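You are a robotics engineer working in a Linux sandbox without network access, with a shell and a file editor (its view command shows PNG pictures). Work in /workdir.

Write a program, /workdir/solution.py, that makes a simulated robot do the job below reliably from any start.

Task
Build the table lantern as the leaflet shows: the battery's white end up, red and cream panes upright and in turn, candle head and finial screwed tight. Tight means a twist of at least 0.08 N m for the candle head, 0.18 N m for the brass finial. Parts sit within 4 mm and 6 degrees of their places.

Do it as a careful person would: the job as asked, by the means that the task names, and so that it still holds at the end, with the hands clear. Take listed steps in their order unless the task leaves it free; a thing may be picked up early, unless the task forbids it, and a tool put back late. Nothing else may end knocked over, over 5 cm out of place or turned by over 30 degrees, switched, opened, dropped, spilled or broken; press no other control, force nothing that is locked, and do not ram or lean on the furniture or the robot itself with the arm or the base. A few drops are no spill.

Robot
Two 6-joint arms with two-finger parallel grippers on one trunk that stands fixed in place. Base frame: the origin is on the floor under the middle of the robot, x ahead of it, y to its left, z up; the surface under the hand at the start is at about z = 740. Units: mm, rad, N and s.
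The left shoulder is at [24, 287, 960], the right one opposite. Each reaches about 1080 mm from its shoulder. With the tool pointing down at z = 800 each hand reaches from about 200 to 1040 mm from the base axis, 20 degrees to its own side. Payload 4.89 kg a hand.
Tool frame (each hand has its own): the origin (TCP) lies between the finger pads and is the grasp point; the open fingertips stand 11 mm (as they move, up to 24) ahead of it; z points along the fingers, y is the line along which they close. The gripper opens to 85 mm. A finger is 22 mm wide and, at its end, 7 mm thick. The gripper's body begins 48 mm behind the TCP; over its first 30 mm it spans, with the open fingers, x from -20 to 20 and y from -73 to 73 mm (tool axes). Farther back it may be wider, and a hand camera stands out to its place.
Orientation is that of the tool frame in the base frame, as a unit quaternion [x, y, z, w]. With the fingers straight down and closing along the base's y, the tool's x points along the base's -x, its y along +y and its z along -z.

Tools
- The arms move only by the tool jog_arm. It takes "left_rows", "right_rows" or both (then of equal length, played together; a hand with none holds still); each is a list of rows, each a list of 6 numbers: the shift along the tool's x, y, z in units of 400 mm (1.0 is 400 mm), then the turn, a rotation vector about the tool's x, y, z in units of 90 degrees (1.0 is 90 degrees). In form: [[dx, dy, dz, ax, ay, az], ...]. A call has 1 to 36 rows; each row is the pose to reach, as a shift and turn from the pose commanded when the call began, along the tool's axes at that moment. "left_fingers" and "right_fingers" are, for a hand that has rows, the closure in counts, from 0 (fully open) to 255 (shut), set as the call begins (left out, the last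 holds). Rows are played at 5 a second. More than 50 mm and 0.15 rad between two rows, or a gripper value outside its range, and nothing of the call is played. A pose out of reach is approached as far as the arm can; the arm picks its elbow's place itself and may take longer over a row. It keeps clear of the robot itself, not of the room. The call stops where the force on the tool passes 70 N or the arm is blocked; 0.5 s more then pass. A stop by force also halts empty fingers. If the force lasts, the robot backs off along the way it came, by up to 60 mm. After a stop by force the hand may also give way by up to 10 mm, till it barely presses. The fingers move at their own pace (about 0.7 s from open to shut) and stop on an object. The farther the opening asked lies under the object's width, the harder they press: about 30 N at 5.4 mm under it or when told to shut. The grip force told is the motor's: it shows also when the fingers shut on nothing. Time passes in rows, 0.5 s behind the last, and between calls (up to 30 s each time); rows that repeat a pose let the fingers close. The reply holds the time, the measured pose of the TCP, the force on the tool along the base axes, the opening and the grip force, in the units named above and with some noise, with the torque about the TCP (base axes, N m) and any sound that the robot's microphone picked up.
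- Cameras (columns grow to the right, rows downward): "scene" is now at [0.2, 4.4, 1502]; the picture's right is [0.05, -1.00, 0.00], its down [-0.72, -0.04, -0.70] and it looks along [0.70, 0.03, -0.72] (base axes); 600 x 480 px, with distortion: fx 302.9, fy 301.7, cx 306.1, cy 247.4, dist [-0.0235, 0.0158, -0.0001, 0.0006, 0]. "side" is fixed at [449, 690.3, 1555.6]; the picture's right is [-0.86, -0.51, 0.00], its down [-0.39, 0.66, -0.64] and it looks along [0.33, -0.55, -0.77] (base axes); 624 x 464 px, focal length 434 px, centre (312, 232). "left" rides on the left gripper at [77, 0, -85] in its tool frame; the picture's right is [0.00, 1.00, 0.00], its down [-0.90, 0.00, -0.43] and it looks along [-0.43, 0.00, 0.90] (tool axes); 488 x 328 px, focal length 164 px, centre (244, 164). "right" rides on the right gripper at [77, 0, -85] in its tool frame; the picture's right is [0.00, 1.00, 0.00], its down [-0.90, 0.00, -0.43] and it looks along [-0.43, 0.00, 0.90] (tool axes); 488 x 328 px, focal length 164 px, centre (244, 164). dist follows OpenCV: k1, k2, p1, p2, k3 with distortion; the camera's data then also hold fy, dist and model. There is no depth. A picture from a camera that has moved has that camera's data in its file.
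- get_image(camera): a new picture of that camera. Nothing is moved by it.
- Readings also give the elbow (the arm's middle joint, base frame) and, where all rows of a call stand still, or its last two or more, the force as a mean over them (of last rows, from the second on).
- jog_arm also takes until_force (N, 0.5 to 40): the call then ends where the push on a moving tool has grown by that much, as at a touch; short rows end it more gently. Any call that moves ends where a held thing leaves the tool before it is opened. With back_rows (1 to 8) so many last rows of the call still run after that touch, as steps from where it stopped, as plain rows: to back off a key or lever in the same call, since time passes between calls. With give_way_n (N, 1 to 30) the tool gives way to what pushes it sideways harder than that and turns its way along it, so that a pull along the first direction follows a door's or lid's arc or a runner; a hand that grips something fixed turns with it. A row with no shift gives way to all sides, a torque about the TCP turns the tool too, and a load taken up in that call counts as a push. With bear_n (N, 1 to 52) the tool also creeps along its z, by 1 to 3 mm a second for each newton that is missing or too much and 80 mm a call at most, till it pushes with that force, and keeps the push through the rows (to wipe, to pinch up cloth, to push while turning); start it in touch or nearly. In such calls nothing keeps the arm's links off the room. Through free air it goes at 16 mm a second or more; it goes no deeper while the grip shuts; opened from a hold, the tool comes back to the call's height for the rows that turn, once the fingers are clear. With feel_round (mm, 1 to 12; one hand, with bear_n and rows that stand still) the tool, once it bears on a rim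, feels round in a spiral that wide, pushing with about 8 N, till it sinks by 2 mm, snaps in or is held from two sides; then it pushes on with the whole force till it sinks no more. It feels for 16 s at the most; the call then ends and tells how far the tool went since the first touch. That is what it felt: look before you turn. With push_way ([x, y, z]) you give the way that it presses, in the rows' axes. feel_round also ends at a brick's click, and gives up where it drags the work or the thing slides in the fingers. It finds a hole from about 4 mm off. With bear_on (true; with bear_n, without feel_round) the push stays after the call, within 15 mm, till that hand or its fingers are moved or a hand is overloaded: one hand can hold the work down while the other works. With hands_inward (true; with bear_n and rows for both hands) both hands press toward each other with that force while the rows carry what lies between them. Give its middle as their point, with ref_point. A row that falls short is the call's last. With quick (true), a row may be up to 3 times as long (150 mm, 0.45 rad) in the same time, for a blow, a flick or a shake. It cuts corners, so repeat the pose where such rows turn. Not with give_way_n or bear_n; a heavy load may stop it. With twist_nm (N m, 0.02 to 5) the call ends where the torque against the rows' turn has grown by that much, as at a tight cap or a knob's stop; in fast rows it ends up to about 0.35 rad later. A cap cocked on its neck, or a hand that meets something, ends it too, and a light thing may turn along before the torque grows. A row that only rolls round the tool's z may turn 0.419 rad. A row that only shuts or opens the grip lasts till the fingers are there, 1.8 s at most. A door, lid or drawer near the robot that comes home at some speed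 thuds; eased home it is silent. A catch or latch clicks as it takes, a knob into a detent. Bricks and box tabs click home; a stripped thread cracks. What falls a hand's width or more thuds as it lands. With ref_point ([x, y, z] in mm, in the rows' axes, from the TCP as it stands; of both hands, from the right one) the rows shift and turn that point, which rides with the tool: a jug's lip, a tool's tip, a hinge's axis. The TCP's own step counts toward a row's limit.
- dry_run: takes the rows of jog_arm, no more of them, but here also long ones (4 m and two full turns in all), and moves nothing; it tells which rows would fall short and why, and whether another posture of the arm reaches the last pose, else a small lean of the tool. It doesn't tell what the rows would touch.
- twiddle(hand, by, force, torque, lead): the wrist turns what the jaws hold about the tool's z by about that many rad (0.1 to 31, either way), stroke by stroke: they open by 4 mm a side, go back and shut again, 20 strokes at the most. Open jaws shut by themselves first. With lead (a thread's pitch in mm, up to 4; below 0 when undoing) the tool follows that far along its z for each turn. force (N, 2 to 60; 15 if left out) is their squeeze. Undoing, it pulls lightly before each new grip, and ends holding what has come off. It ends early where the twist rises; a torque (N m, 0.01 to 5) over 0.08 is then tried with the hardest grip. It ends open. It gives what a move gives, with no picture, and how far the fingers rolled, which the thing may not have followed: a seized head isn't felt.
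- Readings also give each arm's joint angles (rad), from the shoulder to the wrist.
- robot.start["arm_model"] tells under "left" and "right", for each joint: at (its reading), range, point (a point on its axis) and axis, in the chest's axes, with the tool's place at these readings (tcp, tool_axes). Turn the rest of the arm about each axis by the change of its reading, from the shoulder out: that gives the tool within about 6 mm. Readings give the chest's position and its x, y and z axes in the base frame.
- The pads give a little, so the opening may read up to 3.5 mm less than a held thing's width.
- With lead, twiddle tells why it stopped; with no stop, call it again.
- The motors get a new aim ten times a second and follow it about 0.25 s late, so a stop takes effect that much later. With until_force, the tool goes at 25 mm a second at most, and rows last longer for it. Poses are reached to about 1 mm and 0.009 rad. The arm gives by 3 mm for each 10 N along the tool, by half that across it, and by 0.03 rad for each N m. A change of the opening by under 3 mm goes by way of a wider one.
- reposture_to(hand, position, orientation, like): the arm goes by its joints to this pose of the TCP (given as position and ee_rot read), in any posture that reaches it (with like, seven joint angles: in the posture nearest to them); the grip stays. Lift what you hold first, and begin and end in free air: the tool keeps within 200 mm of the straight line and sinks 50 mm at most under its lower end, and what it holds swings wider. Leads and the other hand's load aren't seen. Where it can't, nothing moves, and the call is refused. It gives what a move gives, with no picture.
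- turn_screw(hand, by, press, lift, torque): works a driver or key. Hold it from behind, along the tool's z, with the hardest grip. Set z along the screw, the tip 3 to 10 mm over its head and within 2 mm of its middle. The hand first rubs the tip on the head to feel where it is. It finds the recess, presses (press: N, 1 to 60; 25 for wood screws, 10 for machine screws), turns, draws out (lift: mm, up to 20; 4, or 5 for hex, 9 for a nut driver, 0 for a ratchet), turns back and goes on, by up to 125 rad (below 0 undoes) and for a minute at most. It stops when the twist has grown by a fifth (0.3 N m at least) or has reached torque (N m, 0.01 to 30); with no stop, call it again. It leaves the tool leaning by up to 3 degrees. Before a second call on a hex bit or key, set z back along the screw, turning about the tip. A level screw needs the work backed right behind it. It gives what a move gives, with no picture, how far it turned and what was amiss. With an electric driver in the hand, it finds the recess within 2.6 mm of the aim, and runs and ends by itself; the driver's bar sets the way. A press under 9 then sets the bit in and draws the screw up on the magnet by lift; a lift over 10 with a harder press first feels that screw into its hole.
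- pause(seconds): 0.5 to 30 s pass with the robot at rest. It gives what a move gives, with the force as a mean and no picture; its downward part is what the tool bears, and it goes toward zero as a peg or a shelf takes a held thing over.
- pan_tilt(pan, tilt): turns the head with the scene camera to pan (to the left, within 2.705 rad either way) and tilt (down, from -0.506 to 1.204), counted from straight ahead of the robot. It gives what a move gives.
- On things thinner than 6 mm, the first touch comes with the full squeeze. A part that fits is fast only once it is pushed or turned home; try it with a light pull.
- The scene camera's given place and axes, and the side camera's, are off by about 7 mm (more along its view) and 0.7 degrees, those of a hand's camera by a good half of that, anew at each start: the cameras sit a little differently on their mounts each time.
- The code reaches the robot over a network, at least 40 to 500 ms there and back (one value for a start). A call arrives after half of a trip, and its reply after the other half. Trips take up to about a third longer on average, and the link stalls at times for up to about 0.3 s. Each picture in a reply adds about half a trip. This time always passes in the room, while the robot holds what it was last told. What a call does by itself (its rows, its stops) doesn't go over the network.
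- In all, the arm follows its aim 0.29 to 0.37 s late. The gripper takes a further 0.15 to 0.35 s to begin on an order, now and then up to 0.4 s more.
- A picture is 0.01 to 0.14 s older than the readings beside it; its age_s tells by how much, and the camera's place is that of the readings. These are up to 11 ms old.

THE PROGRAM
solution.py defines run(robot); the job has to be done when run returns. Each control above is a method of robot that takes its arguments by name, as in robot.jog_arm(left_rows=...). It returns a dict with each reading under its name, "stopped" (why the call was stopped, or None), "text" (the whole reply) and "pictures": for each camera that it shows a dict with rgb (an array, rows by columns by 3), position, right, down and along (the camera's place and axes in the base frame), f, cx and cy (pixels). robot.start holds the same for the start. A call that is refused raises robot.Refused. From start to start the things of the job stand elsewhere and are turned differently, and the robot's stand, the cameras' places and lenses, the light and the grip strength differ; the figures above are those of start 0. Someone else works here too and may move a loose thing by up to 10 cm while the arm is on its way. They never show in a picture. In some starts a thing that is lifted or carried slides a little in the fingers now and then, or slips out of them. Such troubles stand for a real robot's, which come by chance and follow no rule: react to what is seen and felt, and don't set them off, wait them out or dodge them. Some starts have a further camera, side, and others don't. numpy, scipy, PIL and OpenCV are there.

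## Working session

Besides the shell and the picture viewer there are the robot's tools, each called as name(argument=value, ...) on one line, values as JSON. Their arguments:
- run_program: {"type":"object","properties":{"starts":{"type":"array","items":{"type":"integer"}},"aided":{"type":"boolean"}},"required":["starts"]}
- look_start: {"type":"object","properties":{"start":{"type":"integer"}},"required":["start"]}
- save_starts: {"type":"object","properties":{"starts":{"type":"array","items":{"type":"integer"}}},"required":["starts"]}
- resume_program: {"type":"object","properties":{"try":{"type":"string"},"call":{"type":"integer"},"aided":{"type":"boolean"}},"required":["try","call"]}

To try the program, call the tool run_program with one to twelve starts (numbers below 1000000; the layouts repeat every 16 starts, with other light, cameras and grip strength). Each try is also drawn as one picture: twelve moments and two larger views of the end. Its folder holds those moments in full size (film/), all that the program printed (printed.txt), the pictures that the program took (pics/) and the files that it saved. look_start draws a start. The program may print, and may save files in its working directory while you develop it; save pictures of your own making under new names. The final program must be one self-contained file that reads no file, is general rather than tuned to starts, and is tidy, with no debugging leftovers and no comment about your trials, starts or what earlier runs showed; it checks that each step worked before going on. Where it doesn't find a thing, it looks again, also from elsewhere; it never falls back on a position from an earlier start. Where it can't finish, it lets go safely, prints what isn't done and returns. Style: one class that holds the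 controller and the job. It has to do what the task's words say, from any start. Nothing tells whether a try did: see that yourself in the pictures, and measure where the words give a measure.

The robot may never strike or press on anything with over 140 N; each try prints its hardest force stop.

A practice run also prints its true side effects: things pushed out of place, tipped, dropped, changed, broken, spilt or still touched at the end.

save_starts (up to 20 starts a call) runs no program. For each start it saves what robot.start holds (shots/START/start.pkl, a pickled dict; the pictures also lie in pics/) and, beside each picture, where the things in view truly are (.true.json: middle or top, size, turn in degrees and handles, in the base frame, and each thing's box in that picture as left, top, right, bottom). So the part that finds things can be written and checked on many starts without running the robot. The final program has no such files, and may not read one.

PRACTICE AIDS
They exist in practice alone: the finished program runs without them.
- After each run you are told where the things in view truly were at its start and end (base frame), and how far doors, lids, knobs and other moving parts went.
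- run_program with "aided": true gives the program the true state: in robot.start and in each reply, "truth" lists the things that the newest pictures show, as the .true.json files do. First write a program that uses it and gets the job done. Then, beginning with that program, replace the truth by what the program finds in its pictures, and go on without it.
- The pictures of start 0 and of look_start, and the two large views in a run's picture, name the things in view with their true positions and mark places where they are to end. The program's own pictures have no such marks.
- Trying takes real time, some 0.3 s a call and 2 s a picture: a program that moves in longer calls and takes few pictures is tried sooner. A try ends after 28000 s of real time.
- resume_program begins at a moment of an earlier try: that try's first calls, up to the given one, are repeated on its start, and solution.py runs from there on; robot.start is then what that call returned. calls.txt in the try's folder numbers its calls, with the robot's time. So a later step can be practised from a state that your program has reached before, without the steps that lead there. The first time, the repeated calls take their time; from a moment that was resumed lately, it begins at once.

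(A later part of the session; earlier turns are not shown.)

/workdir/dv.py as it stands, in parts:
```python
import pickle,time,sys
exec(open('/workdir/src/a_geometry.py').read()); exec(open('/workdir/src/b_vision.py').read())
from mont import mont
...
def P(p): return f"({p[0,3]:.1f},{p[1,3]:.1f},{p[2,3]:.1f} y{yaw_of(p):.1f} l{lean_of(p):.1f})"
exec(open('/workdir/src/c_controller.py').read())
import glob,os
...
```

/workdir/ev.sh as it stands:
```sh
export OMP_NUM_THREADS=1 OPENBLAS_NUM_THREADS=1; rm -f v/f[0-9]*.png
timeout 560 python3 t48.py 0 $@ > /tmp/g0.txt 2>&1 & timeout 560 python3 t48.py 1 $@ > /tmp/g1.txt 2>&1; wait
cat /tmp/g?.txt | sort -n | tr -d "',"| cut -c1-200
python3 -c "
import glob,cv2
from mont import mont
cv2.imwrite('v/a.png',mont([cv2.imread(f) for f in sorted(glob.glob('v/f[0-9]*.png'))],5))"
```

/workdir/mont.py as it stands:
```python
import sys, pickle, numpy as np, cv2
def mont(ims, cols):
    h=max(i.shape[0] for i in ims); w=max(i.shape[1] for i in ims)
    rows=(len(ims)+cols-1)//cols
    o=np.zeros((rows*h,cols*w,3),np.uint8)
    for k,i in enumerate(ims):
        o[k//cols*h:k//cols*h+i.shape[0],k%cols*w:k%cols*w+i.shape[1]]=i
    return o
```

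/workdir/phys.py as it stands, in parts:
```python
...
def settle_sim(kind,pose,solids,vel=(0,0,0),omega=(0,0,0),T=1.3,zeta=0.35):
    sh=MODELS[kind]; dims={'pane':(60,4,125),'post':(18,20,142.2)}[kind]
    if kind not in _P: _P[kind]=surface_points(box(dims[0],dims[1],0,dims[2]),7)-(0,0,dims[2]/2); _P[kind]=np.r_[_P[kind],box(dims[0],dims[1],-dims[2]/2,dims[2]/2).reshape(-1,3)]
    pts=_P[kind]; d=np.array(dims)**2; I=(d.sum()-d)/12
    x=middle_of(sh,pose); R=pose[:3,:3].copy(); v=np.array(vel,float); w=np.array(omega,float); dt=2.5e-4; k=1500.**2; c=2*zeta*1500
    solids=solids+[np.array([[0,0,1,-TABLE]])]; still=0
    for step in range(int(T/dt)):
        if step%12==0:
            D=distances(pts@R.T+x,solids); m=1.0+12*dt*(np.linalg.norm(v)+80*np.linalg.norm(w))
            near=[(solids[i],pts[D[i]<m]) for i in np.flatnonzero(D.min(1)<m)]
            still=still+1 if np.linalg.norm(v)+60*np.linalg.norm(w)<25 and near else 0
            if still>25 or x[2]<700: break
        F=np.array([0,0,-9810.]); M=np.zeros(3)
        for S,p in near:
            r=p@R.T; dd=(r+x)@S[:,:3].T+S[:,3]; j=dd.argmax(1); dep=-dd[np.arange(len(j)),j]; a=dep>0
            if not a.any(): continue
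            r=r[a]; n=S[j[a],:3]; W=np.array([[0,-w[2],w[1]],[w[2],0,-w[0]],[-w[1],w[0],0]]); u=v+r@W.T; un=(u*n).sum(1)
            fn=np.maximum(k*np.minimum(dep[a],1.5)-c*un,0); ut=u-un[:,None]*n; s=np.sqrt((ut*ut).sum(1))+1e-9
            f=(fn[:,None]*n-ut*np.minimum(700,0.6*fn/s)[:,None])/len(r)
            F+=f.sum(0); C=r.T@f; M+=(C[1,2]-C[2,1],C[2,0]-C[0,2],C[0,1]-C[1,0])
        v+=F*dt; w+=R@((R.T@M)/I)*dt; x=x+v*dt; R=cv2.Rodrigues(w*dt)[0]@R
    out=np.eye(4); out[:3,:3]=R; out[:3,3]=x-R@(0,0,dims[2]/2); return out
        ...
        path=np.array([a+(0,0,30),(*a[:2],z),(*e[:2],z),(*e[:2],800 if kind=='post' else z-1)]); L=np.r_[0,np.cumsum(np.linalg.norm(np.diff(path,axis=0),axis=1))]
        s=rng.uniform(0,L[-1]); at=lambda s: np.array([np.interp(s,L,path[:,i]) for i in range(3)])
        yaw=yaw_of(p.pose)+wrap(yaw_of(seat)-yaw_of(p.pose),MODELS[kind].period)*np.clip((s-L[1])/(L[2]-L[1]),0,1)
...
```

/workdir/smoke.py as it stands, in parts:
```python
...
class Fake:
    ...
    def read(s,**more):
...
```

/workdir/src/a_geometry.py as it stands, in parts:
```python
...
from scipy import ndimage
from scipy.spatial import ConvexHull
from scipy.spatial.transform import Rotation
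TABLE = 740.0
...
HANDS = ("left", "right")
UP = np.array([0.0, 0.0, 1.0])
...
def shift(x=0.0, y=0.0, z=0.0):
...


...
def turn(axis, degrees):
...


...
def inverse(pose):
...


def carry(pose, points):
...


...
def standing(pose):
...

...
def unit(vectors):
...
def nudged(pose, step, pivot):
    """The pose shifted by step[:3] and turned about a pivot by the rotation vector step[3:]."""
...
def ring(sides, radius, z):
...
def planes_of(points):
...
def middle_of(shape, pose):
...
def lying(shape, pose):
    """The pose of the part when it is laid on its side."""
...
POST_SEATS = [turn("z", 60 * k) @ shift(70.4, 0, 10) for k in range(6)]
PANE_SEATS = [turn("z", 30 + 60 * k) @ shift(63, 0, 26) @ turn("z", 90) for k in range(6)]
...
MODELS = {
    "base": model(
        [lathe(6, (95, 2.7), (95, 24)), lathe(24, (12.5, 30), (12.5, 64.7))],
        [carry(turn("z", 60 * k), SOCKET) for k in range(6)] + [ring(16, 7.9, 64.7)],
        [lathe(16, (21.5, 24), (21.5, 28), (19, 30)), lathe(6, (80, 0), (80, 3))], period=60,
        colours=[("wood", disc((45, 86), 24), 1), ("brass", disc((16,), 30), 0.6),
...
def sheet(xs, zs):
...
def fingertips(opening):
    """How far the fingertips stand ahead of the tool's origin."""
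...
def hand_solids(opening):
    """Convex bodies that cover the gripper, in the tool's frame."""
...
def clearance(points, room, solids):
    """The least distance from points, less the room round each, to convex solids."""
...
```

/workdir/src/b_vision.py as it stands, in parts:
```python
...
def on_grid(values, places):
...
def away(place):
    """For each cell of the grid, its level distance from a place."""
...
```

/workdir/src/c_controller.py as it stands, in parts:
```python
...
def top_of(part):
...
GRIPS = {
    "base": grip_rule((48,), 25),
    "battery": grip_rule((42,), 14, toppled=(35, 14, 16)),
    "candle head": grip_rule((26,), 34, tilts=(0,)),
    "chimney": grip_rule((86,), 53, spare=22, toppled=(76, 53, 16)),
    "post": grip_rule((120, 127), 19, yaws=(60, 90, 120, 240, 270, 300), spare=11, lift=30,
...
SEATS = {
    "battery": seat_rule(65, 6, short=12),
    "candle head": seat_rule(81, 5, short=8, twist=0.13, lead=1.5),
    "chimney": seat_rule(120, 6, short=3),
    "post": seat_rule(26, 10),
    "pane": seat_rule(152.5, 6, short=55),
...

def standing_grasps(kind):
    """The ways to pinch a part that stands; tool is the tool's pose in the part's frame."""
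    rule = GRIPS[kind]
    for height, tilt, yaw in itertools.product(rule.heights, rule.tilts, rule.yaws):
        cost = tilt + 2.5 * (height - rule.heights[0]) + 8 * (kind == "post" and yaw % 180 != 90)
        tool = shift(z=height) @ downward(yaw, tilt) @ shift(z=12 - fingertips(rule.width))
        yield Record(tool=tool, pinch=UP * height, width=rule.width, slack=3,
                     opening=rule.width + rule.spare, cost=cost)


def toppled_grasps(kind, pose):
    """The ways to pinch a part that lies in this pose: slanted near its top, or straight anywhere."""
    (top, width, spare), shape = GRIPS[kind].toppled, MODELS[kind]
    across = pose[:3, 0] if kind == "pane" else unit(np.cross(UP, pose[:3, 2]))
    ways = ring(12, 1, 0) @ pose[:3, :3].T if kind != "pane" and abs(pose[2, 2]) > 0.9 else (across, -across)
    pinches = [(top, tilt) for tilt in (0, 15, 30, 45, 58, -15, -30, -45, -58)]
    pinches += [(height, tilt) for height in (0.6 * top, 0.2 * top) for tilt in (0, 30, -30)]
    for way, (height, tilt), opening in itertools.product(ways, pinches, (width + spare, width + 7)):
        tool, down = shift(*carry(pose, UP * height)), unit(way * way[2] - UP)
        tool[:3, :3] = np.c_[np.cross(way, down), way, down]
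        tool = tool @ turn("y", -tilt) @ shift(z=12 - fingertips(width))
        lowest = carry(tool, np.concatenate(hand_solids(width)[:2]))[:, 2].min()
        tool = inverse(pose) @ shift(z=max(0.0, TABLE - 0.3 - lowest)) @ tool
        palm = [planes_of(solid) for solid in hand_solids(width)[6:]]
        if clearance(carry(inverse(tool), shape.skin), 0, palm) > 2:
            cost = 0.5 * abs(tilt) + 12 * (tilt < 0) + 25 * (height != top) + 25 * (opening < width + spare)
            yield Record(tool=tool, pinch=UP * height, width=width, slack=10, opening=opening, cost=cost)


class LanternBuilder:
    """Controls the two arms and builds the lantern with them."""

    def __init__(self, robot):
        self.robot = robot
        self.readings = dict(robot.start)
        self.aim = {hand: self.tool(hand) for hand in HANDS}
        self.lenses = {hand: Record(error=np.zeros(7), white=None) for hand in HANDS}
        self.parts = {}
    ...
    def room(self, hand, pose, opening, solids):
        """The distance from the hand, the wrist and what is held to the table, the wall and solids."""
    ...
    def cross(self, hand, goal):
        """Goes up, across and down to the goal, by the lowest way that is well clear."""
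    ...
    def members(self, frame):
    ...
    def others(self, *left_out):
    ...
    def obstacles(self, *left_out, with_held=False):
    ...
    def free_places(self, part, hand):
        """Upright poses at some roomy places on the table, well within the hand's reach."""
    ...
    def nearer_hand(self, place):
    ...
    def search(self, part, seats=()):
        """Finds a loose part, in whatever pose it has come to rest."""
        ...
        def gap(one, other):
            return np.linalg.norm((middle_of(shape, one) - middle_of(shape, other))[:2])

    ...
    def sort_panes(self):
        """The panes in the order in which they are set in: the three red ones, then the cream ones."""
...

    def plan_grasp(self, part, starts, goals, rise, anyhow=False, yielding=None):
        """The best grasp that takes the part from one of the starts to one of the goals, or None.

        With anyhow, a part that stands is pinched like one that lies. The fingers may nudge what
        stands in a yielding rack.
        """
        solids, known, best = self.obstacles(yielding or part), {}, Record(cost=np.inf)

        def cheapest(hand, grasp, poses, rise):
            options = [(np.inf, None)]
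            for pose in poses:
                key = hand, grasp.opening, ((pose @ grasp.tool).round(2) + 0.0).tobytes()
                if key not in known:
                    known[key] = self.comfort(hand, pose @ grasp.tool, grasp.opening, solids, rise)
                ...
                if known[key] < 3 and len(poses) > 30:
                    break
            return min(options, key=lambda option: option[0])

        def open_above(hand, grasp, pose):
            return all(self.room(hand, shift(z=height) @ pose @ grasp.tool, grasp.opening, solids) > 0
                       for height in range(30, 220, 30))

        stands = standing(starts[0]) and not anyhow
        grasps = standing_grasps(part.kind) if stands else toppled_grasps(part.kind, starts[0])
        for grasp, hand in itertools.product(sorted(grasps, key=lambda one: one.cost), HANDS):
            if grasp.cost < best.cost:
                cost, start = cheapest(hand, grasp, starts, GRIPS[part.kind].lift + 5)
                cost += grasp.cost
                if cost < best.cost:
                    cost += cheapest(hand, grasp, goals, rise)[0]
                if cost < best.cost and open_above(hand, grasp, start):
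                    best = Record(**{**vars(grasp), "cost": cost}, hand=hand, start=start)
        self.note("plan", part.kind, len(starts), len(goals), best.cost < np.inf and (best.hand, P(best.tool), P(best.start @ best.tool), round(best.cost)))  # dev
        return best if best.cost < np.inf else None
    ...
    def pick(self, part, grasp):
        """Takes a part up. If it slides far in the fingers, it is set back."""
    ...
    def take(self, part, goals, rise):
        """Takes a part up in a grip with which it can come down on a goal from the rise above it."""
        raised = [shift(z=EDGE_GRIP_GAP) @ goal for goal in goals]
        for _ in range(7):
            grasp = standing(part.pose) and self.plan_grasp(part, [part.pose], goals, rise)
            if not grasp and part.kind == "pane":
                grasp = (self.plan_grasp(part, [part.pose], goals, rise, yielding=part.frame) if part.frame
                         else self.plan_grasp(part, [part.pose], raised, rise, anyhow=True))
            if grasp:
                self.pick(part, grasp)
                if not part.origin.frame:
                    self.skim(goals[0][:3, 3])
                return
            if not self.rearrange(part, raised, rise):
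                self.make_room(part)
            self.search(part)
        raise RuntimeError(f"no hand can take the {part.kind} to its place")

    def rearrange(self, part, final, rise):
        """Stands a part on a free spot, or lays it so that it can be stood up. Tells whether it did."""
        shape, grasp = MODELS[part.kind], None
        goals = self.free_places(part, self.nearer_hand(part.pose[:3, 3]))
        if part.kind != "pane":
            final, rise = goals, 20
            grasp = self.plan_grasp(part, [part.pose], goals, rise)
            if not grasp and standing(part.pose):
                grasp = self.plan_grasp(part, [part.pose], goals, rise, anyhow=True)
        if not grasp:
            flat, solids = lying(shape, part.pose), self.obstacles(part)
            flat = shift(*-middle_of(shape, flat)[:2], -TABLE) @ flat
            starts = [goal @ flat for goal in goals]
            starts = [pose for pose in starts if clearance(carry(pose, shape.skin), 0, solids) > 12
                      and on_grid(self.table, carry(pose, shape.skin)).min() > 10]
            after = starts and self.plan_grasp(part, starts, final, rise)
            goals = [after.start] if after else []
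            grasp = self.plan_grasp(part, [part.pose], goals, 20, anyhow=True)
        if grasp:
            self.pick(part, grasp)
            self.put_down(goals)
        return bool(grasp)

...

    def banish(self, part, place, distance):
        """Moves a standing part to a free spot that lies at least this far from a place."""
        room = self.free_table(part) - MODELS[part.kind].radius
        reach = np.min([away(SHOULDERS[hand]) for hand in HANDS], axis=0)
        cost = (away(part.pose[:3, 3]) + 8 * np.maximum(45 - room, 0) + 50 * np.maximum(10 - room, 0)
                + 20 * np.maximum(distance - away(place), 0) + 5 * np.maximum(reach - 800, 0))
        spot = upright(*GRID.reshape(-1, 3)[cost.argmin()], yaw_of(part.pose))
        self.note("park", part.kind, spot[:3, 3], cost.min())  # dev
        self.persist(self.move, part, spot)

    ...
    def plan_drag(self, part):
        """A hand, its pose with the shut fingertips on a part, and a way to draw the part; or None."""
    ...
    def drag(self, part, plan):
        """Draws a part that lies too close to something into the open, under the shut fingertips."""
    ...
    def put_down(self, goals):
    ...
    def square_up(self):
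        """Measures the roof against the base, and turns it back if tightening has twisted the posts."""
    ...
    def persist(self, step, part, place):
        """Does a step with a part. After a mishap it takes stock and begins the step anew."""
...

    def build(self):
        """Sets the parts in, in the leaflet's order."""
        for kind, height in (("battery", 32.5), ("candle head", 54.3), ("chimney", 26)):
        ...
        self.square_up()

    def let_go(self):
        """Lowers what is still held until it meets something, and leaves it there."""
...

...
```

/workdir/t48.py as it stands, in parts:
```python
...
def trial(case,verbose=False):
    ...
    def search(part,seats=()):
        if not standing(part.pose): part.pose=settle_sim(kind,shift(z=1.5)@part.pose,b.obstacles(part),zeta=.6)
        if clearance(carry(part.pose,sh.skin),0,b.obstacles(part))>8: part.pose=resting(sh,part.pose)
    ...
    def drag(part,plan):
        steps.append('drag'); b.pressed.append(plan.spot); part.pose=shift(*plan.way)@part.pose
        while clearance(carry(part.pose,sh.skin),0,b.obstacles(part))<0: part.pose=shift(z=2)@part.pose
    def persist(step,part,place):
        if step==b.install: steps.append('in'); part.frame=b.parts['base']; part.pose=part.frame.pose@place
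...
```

View /workdir/v/a.png

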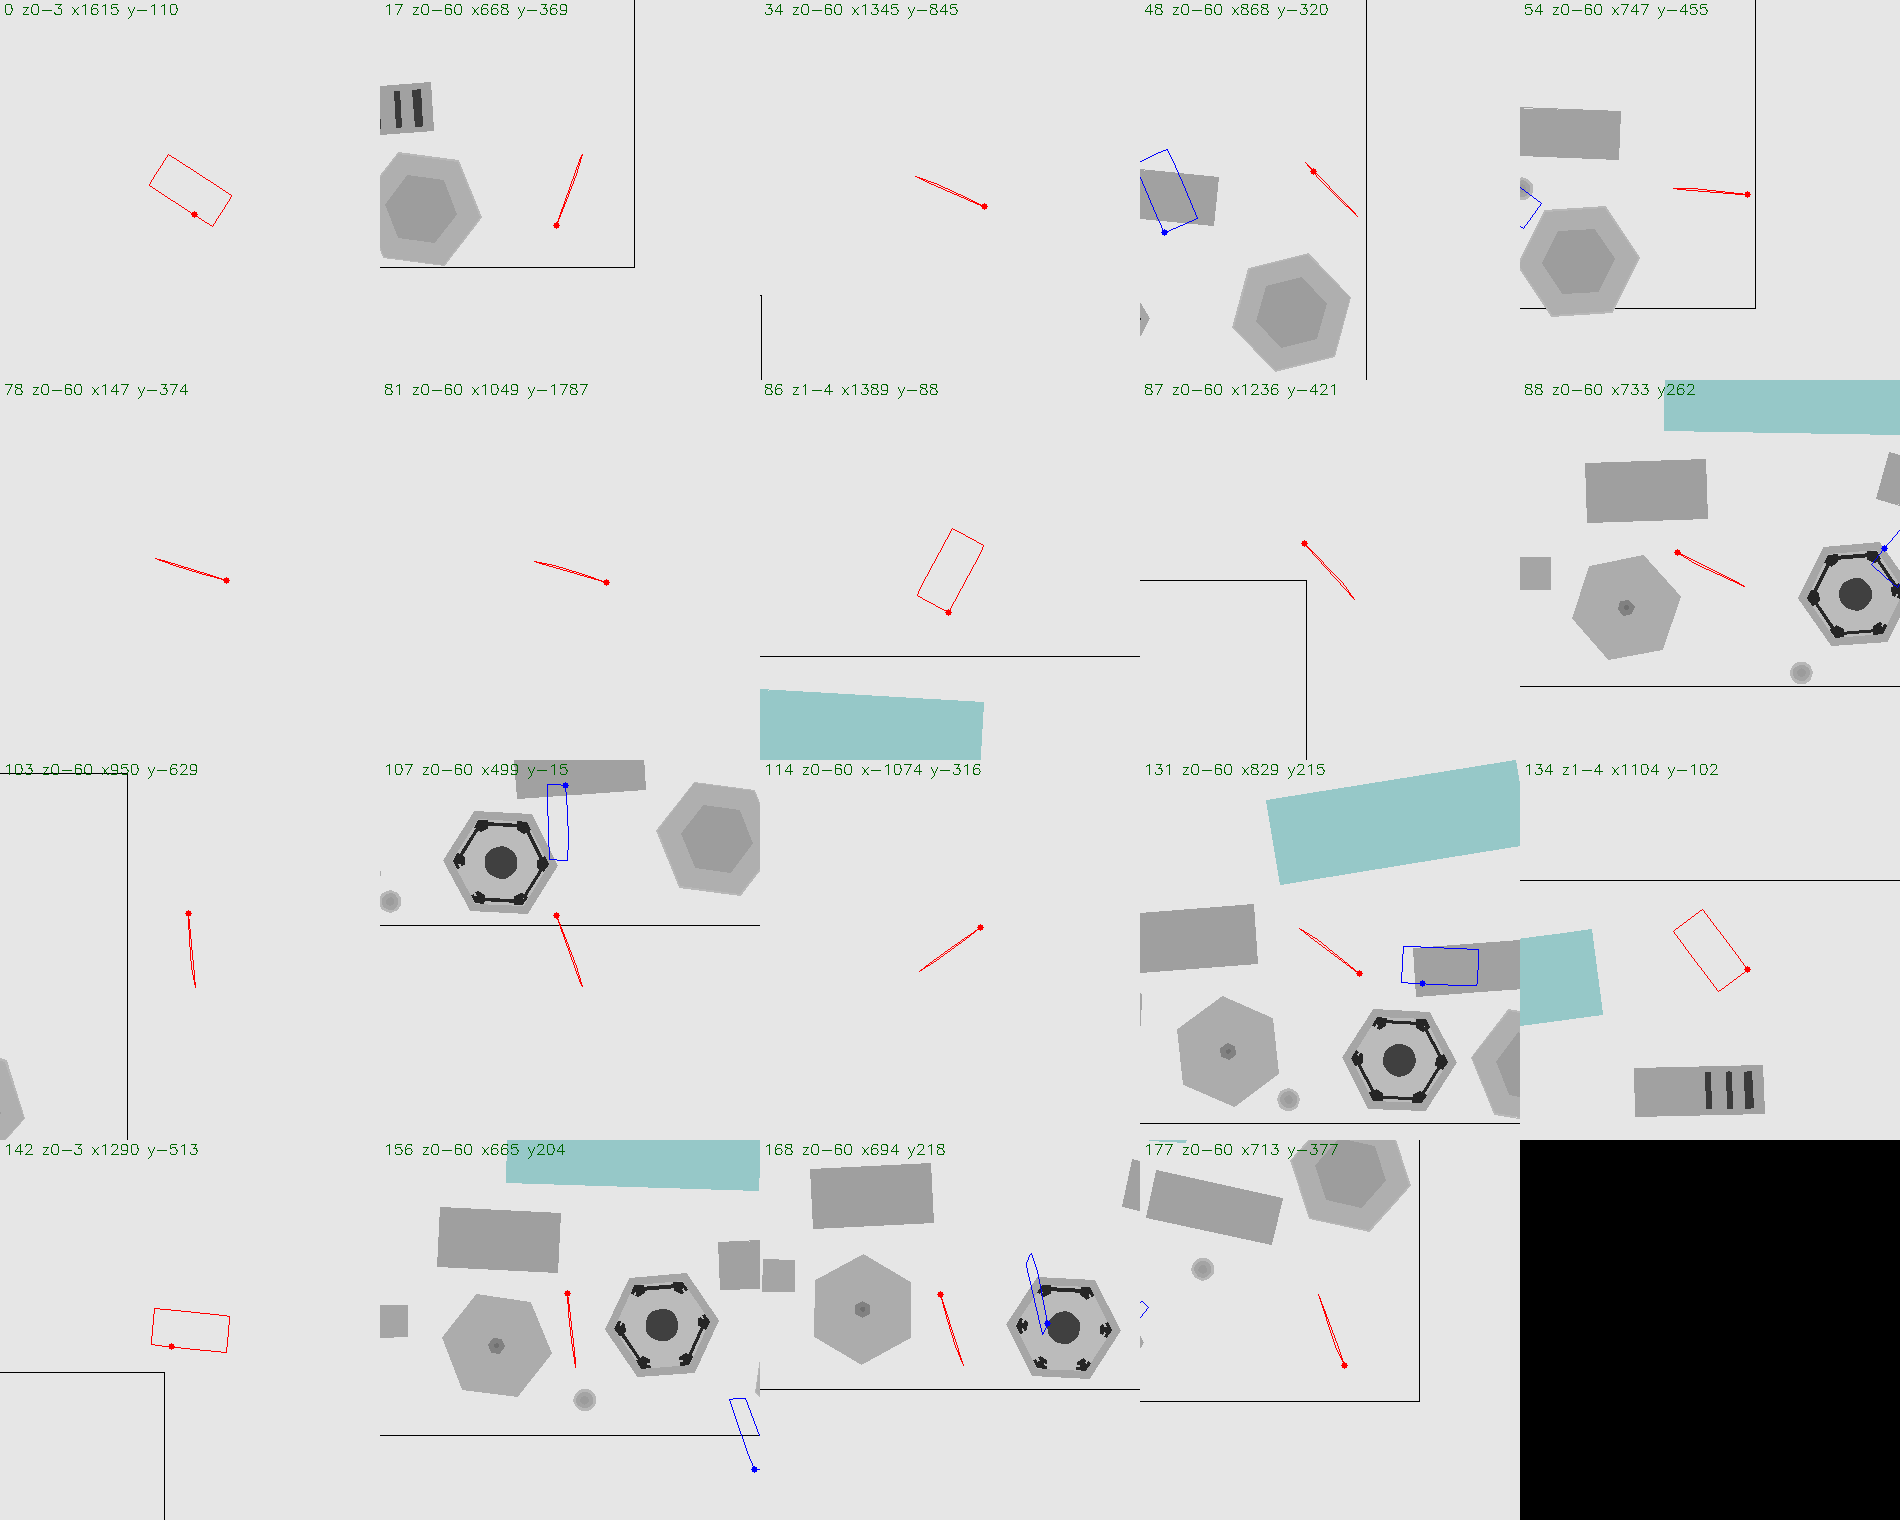

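```bash
cd /workdir && sed -i 's/dt=2.5e-4/dt=1.2e-4/; s/step%12==0/step%24==0/; s/1.0+12\*dt/1.0+24*dt/; s/np.minimum(700,/np.minimum(1400,/; s/s=rng.uniform(0,L\[-1\])/s=rng.uniform(L[1]-25,L[-1])/; s/kind=rng.choice(\[.post.,.pane.\])/kind=rng.choice(["post","pane","pane"])/' phys.py && sed -i 's/zeta=.6/zeta=.45/' t48.py
export OMP_NUM_THREADS=1 OPENBLAS_NUM_THREADS=1; python3 phys.py 1 100 > /tmp/p1.txt & python3 phys.py 2 100 > /tmp/p2.txt; wait; wc -l /tmp/p?.txt
```

```text
  152 /tmp/p1.txt
  146 /tmp/p2.txt
  298 total
```

```bash
cd /workdir && bash ev.sh > /tmp/ev.txt; grep -c " ok " /tmp/ev.txt; grep -v " ok " /tmp/ev.txt; grep " ok " /tmp/ev.txt | sed 's/^[0-9]* \([a-z]*\).*\[/\1 [/; s/\].*/]/; s/\(in \)\+/in /' | sort | uniq -c | sort -rn
```

```text
103
9 pane (903.8-13.9770.0 y-16.8 l90.0) 0.01 FAIL no hand can take the pane to its place [in in in drag drag drag drag drag drag] 8 []
12 pane (826.9-12.1766.4 y-44.3 l56.3) 0.82 FAIL no hand can take the pane to its place [in in in in move roof move roof move roof move roof move roof move roof] 96 [base post 0 pane rack pane 0]
44 pane (787.0-90.2769.2 y-30.3 l76.9) -0.01 FAIL no hand can take the pane to its place [in in in drag drag drag drag drag drag] 28 []
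46 pane (900.423.7797.7 y-12.3 l103.1) -0.04 FAIL no hand can take the pane to its place [in in in in drag drag drag drag drag drag] 16 []
62 pane (744.3-7.0778.1 y145.5 l98.6) 0.9 FAIL no hand can take the pane to its place [in in move roof move roof move roof move roof move roof move roof] 96 [base post 1 pane rack pane 0]
64 pane (786.8-36.0770.0 y-12.9 l90.0) 0.0 FAIL no hand can take the pane to its place [drag drag drag drag drag drag drag] 33 [pane rack]
72 pane (857.8-117.9770.0 y-3.5 l90.0) -0.01 FAIL no hand can take the pane to its place [drag drag drag drag drag drag drag] 8 []
99 pane (672.548.7848.2 y87.7 l60.8) 0.49 FAIL no hand can get at the pane [drag move roof] 19 [base pane 3 chimney]
115 pane (723.174.6855.3 y6.8 l75.8) 0.89 FAIL no hand can get at the pane [] 1 [post 1 post 2 post 4 pane 2 chimney]
117 post (631.460.4774.0 y-177.8 l90.0) -1.0 FAIL no hand can take the post to its place [move roof move roof move roof move roof move roof move roof move roof] 83 [base post 3]
127 pane (873.8-66.2768.7 y-12.2 l90.0) 0.36 FAIL no hand can take the pane to its place [in in in in drag drag drag drag drag drag] 56 []
     21 pane [pick]
     16 post [pick put pick]
     16 pane [pick put pick]
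      6 pane [in move roof drag pick]
      4 pane [drag pick put pick]
      3 post [pick]
      3 post [in drag pick put pick]
      3 post [drag pick put pick]
      3 pane [in move roof pick]
      3 pane [in drag pick]
      3 pane [in drag pick put pick]
      2 pane [in move roof drag drag pick put pick]
      2 pane [in drag drag pick put pick]
      1 post [pick put pick put pick]
      1 post [in move crown pick put pick]
      1 post [in drag pick put pick put pick]
      1 pane [move roof pick]
      1 pane [move roof pick put pick]
      1 pane [move roof drag pick put pick]
      1 pane [move finial pick put pick]
      1 pane [move crown drag pick]
      1 pane [in pick]
      1 pane [in pick put pick]
      1 pane [in move roof pick put pick]
      1 pane [in move roof drag pick put pick]
      1 pane [in move roof drag move roof drag pick put pick]
      1 pane [in move finial pick put pick]
      1 pane [in move finial move roof drag pick]
      1 pane [in move finial drag pick]
      1 pane [in drag drag drag pick put pick]
      1 pane [drag pick]
```

View /workdir/v/a.png

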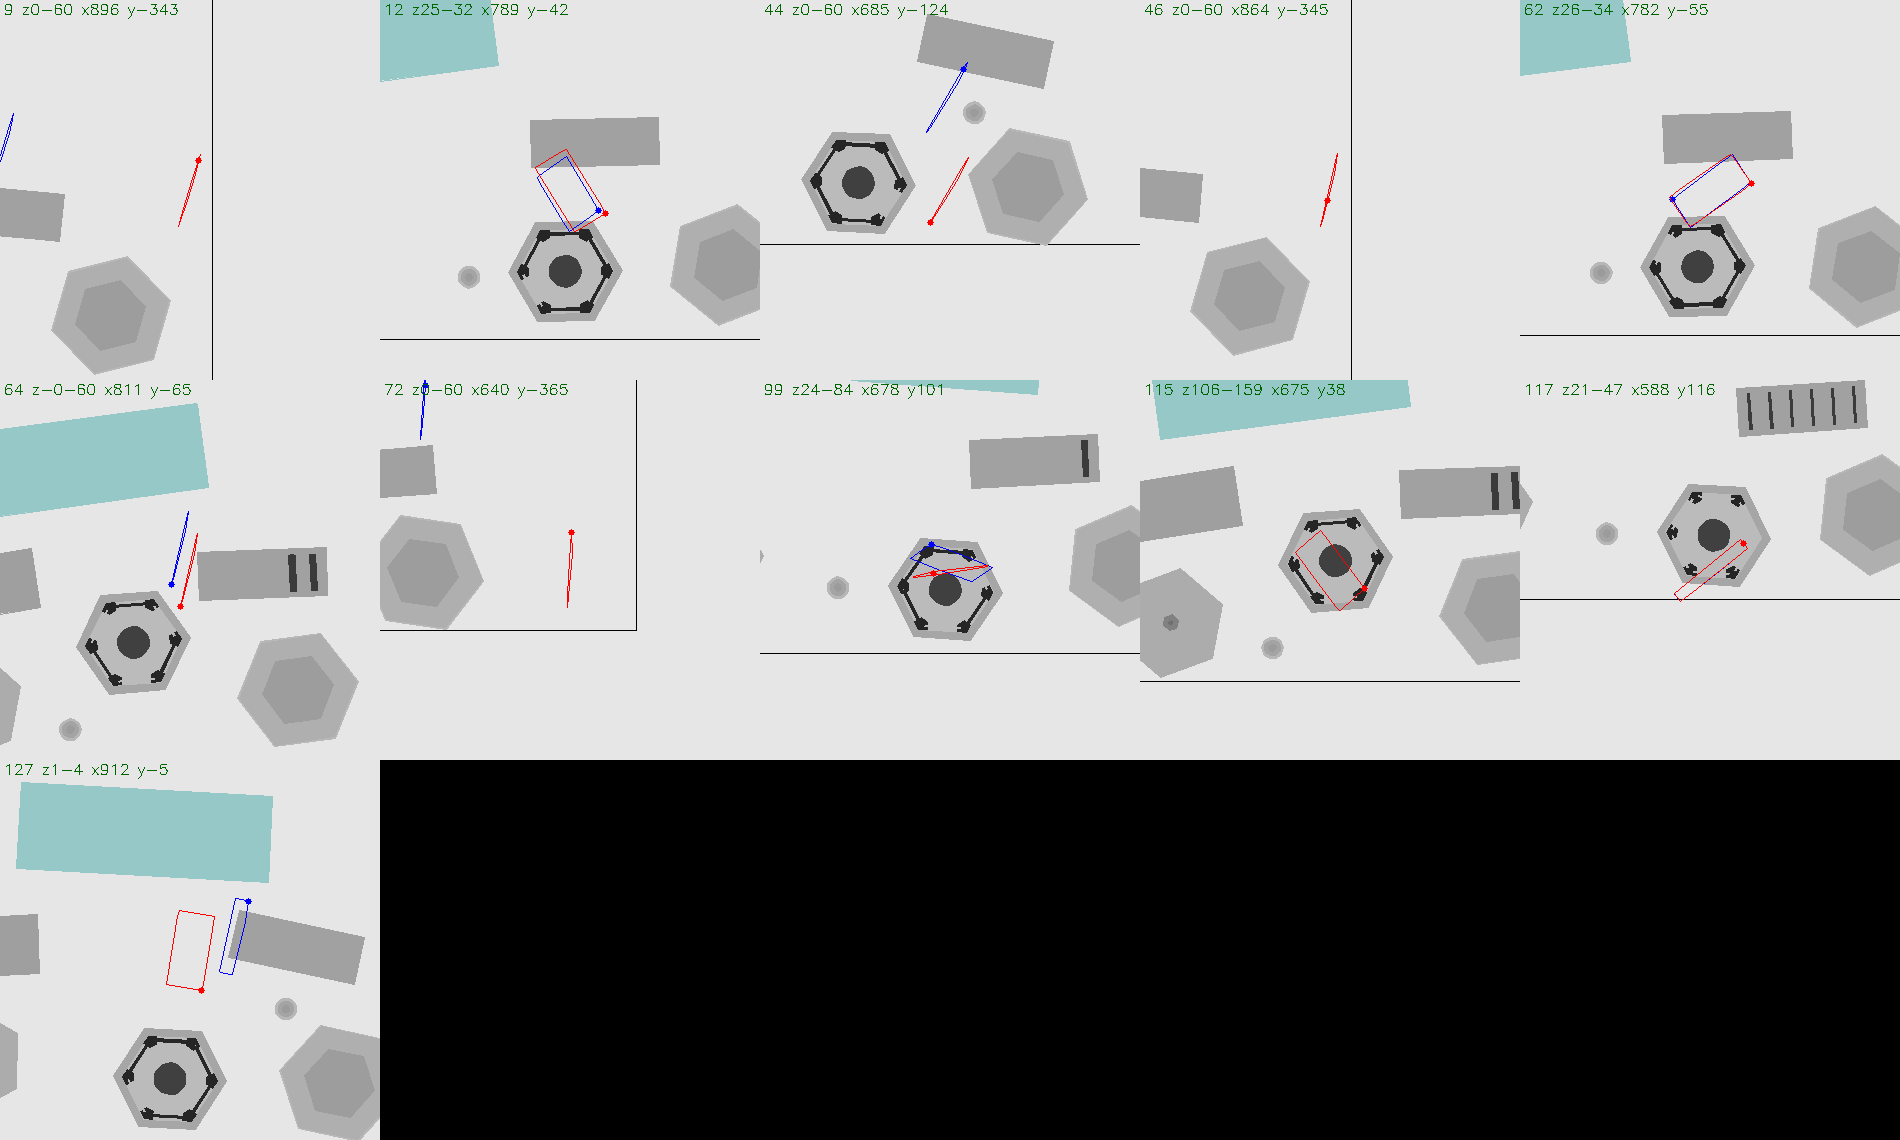

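```bash
cd /workdir && python3 - <<'E'
p='src/c_controller.py'
s=open(p).read()
def rep(old,new,n=1):
    global s
    assert s.count(old)==n,(s.count(old),old); s=s.replace(old,new)
a=s.index('def toppled_grasps(kind, pose):'); b=s.index('class LanternBuilder:')
s=s[:a]+'''def grasps_at(kind, pose, pinch, ways, tilt, width, **facts):
    """Grasps from above with the jaws closing along one of the ways on a point of a part in this pose."""
    solids = hand_solids(width)
    palm = [planes_of(solid) for solid in solids[6:]]
    for way in ways:
        tool, down = shift(*carry(pose, pinch)), unit(way * way[2] - UP)
        tool[:3, :3] = np.c_[np.cross(way, down), way, down]
        tool = tool @ turn("y", -tilt) @ shift(z=12 - fingertips(width))
        lowest = carry(tool, np.concatenate(solids[:2]))[:, 2].min()
        tool = inverse(pose) @ shift(z=max(0.0, TABLE - 0.3 - lowest)) @ tool
        if clearance(carry(inverse(tool), MODELS[kind].skin), 0, palm) > 2:
            yield Record(tool=tool, pinch=pinch, width=width, **facts)


def toppled_grasps(kind, pose):
    """The ways to pinch a part that lies in this pose: slanted near its top, or straight anywhere."""
    top, width, spare = GRIPS[kind].toppled
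    across = pose[:3, 0] if kind == "pane" else unit(np.cross(UP, pose[:3, 2]))
    ways = ring(12, 1, 0) @ pose[:3, :3].T if kind != "pane" and abs(pose[2, 2]) > 0.9 else (across, -across)
    pinches = [(top, tilt) for tilt in (0, 15, 30, 45, 58, -15, -30, -45, -58)]
    pinches += [(height, tilt) for height in (0.6 * top, 0.2 * top) for tilt in (0, 30, -30)]
    for (height, tilt), opening in itertools.product(pinches, (width + spare, width + 7)):
        cost = 0.5 * abs(tilt) + 12 * (tilt < 0) + 25 * (height != top) + 25 * (opening < width + spare)
        yield from grasps_at(kind, pose, UP * height, ways, tilt, width, slack=10, opening=opening, cost=cost)


def face_grasps(kind, pose):
    """The ways to pinch a pane that leans steeply in this pose by its faces."""
    for pinch, tilt in itertools.product(sheet((-18, 18), (62, 12, 113)), (0, 30, -30)):
        yield from grasps_at(kind, pose, pinch, (pose[:3, 1], -pose[:3, 1]), tilt, 4, slack=4, opening=24,
                             cost=0.5 * abs(tilt) + 0.3 * abs(pinch[2] - 62))


'''+s[b:]
rep("def standing_grasps(kind):","def standing_grasps(kind, _):")
rep('''    def plan_grasp(self, part, starts, goals, rise, anyhow=False, yielding=None):''','''    def plan_grasp(self, part, starts, goals, rise, style=None, yielding=None):''')
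rep('''        With anyhow, a part that stands is pinched like one that lies. The fingers may nudge what
        stands in a yielding rack.
''','''        The style lists the grasps to choose from. The fingers may nudge what stands in a yielding rack.
''')
rep('''        stands = standing(starts[0]) and not anyhow
        grasps = standing_grasps(part.kind) if stands else toppled_grasps(part.kind, starts[0])
        for grasp, hand in itertools.product(sorted(grasps, key=lambda one: one.cost), HANDS):
''','''        style = style or (standing_grasps if standing(starts[0]) else toppled_grasps)
        grasps = sorted(style(part.kind, starts[0]), key=lambda one: one.cost)
        for grasp, hand in itertools.product(grasps, HANDS):
''')
rep("anyhow=True","toppled_grasps",3)
rep('''            if not self.rearrange(part, raised, rise):
                self.make_room(part)
            self.search(part)
''','''            if not self.rearrange(part, raised, rise):
                self.make_room(part)
            if not part.frame:
                self.search(part)
''')
a=s.index('    def rearrange(self, part, final, rise):'); b=s.index('    def banish(self, part, place, distance):')
s=s[:a]+'''    def spread_out(self, part, pose, places):
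        """The pose carried to each of the places on the table at which the part would have room."""
        shape, solids = MODELS[part.kind], self.obstacles(part)
        pose = shift(*-middle_of(shape, pose)[:2], -carry(pose, shape.skin)[:, 2].min()) @ pose
        skins = [carry(place @ pose, shape.skin) for place in places]
        return [place @ pose for place, skin in zip(places, skins)
                if clearance(skin, 0, solids) > 12 and on_grid(self.table, skin).min() > 10]

    def rearrangements(self, part, raised, rise):
        """Goals on the table for a part that cannot go straight to its place, each with a style of grasp.

        At best it is stood up, else laid so that it can be, else just lifted off what it leans on.
        """
        places = self.free_places(part, self.nearer_hand(part.pose[:3, 3]))
        if part.kind != "pane":
            raised, rise = places, 20
            yield places, None
            if standing(part.pose):
                yield places, toppled_grasps
        starts = self.spread_out(part, lying(MODELS[part.kind], part.pose), places)
        if after := starts and self.plan_grasp(part, starts, raised, rise):
            yield [after.start], toppled_grasps
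        if part.kind in ("post", "pane") and not part.frame and top_of(part) > TABLE + 35:
            places = self.spread_out(part, part.pose, places)
            yield places, toppled_grasps
            if part.kind == "pane":
                yield places, face_grasps

    def rearrange(self, part, raised, rise):
        """Puts a part where it is easier to take. Tells whether a hand could."""
        for goals, style in self.rearrangements(part, raised, rise):
            if grasp := self.plan_grasp(part, [part.pose], goals, 20, style):
                self.pick(part, grasp)
                self.put_down(goals)
                return True
        return False

    def make_room(self, part):
        """Frees a part that no hand can pinch: sets its neighbours in first, moves one, or draws it away."""
        base, skin, part.hemmed = self.parts["base"], carry(part.pose, MODELS[part.kind].skin), True

        def gap(other):
            return KDTree(skin).query(carry(other.pose, MODELS[other.kind].skin))[0].min()

        near = sorted((one for one in self.others(part, base) if one.kind in SEATS and not one.hemmed), key=gap)
        racked = [other for other in near if other.kind == part.kind]
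        loose = [other for other in near if not other.frame and gap(other) < 70]
        if racked and gap(racked[0]) < 130 and np.hypot(*(skin - base.pose[:3, 3]).T[:2]).min() > 66:
            for other in racked[::-1]:
                self.persist(self.install, other, other.seat)
            return
        plan = (part.kind == "pane" and not part.frame or not standing(part.pose)) and self.plan_drag(part)
        if plan and (plan.room > 10 or not loose):
            self.drag(part, plan)
        elif loose:
            self.banish(loose[0], skin.mean(axis=0), 190 + MODELS[loose[0].kind].radius)
        else:
            raise LookupError(f"no hand can get at the {part.kind}")

'''+s[b:]
a=s.index('    def build(self):'); b=s.index('    def let_go(self):')
s=s[:a]+'''    def install_all(self, parts, seats):
        for part, seat in zip(parts, seats):
            part.seat = seat
        for part in parts:
            self.persist(self.install, part, part.seat)

    def build(self):
        """Sets the parts in, in the leaflet's order."""
        for kind, height in (("battery", 32.5), ("candle head", 54.3), ("chimney", 26)):
            self.persist(self.install, self.parts[kind], shift(z=height))
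        self.install_all(self.members(self.parts["post rack"]), POST_SEATS)
        self.install_all(self.sort_panes(), PANE_SEATS[::2] + PANE_SEATS[1::2])
        for kind, height in (("crown", 142), ("roof", 160), ("finial", 206)):
            self.persist(self.install, self.parts[kind], shift(z=height))
        self.square_up()

'''+s[b:]
rep("return np.linalg.norm((middle_of(shape, one) - middle_of(shape, other))[:2])","return np.linalg.norm((middle_of(shape, one) - middle_of(shape, other)) * (1, 1, 0.6))")
open(p,'w').write(s)
p='src/a_geometry.py'
s=open(p).read()
rep("import ConvexHull","import ConvexHull, KDTree")
open(p,'w').write(s)
p='t48.py'
s=open(p).read()
rep("part.pose=shift(*plan.way)@part.pose\n","part.pose=shift(*plan.way)@part.pose\n        if kind=='pane' and abs(part.pose[2,1])<.1: part.pose=nudged(part.pose,np.r_[0,0,0,np.cross(UP,unit(plan.way))*.3],middle_of(sh,part.pose))\n")
rep("        if not standing(part.pose): part.pose=settle","        if not standing(part.pose) or kind=='pane': part.pose=shift(z=max(0,740-carry(part.pose,sh.skin)[:,2].min()))@part.pose; part.pose=settle")
open(p,'w').write(s)
E
sed -n '/^def lying/,/^def assembly/p' src/a_geometry.py
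```

```text
def lying(shape, pose):
    """The pose of the part when it is laid on its side."""
    across = unit(np.cross(UP, pose[:3, 2])) if abs(pose[2, 2]) < 0.9 else pose[:3, 0]
    step = np.r_[0, 0, 0, across * np.radians(90 - lean_of(pose))]
    return resting(shape, nudged(pose, step, middle_of(shape, pose)))


def assembly(frame, members):
```

```bash
cd /workdir && ls && wc -l src/*.py final_v10.py solution.py && cat ev.sh build.py
```

```text
build.py
c1.py
cal0.py
cal1.py
crop.py
dv.py
ev.py
ev.sh
final_v10.py
full.py
lens0.pkl
lg.py
lib0.py
lib1.py
log.txt
m1.py
m2.py
m3.py
m4.py
mont.py
mount0_left.npy
mount0_right.npy
phys.py
pics
rs.sh
runs
s1.py
s10.py
s11.py
s2.py
s3.py
s4.py
s5.py
s5a.py
s6.py
s7.py
s8.py
s9.py
shots
show.py
smoke.py
solution.py
src
src_v1
src_v10
src_v2
src_v3
src_v4
src_v5
src_v6
src_v7
src_v8
src_v9
start0
sv.py
sx.py
t1.py
t10.py
t11.py
t12.py
t13.py
t14.py
t15.py
t16.py
t17.py
t18.py
t19.py
t2.py
t20.py
t21.py
t22.py
t23.py
t24.py
t25.py
t26.py
t27.py
t28.py
t29.py
t3.py
t30.py
t31.py
t32.py
t33.py
t34.py
t35.py
t36.py
t37.py
t38.py
t39.py
t4.py
t40.py
t41.py
t42.py
t43.py
t44.py
t45.py
t46.py
t47.py
t48.py
t5.py
t6.py
t7.py
t8.py
t9.py
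truth.py
v
vis0.py
   460 src/a_geometry.py
   423 src/b_vision.py
  1296 src/c_controller.py
    93 src/dev.py
     4 src/run.py
  2073 final_v10.py
  2198 solution.py
  6547 total
export OMP_NUM_THREADS=1 OPENBLAS_NUM_THREADS=1; rm -f v/f[0-9]*.png
timeout 560 python3 t48.py 0 $@ > /tmp/g0.txt 2>&1 & timeout 560 python3 t48.py 1 $@ > /tmp/g1.txt 2>&1; wait
cat /tmp/g?.txt | sort -n | tr -d "',"| cut -c1-200
python3 -c "
import glob,cv2
from mont import mont
cv2.imwrite('v/a.png',mont([cv2.imread(f) for f in sorted(glob.glob('v/f[0-9]*.png'))],5))"
import sys,pickle
# usage: build.py script.py [run mark]
src=''.join(open(f'src/{n}.py').read() for n in ('a_geometry','b_vision','c_controller'))
if sys.argv[1]=='final':
    src=''.join(l for l in src.splitlines(True) if not l.rstrip().endswith('# dev'))
    open('solution.py','w').write(src+open('src/run.py').read()); sys.exit()
state=None
if len(sys.argv)>2:
    call,state=pickle.load(open(f'runs/{sys.argv[2]}/log.pkl','rb'))['marks'][sys.argv[3]]; print('resume at call',call)
open('solution.py','w').write(src+open('src/dev.py').read()+f'\n\nSTATE = {state!r}\n\n\n'+open(sys.argv[1]).read())
```

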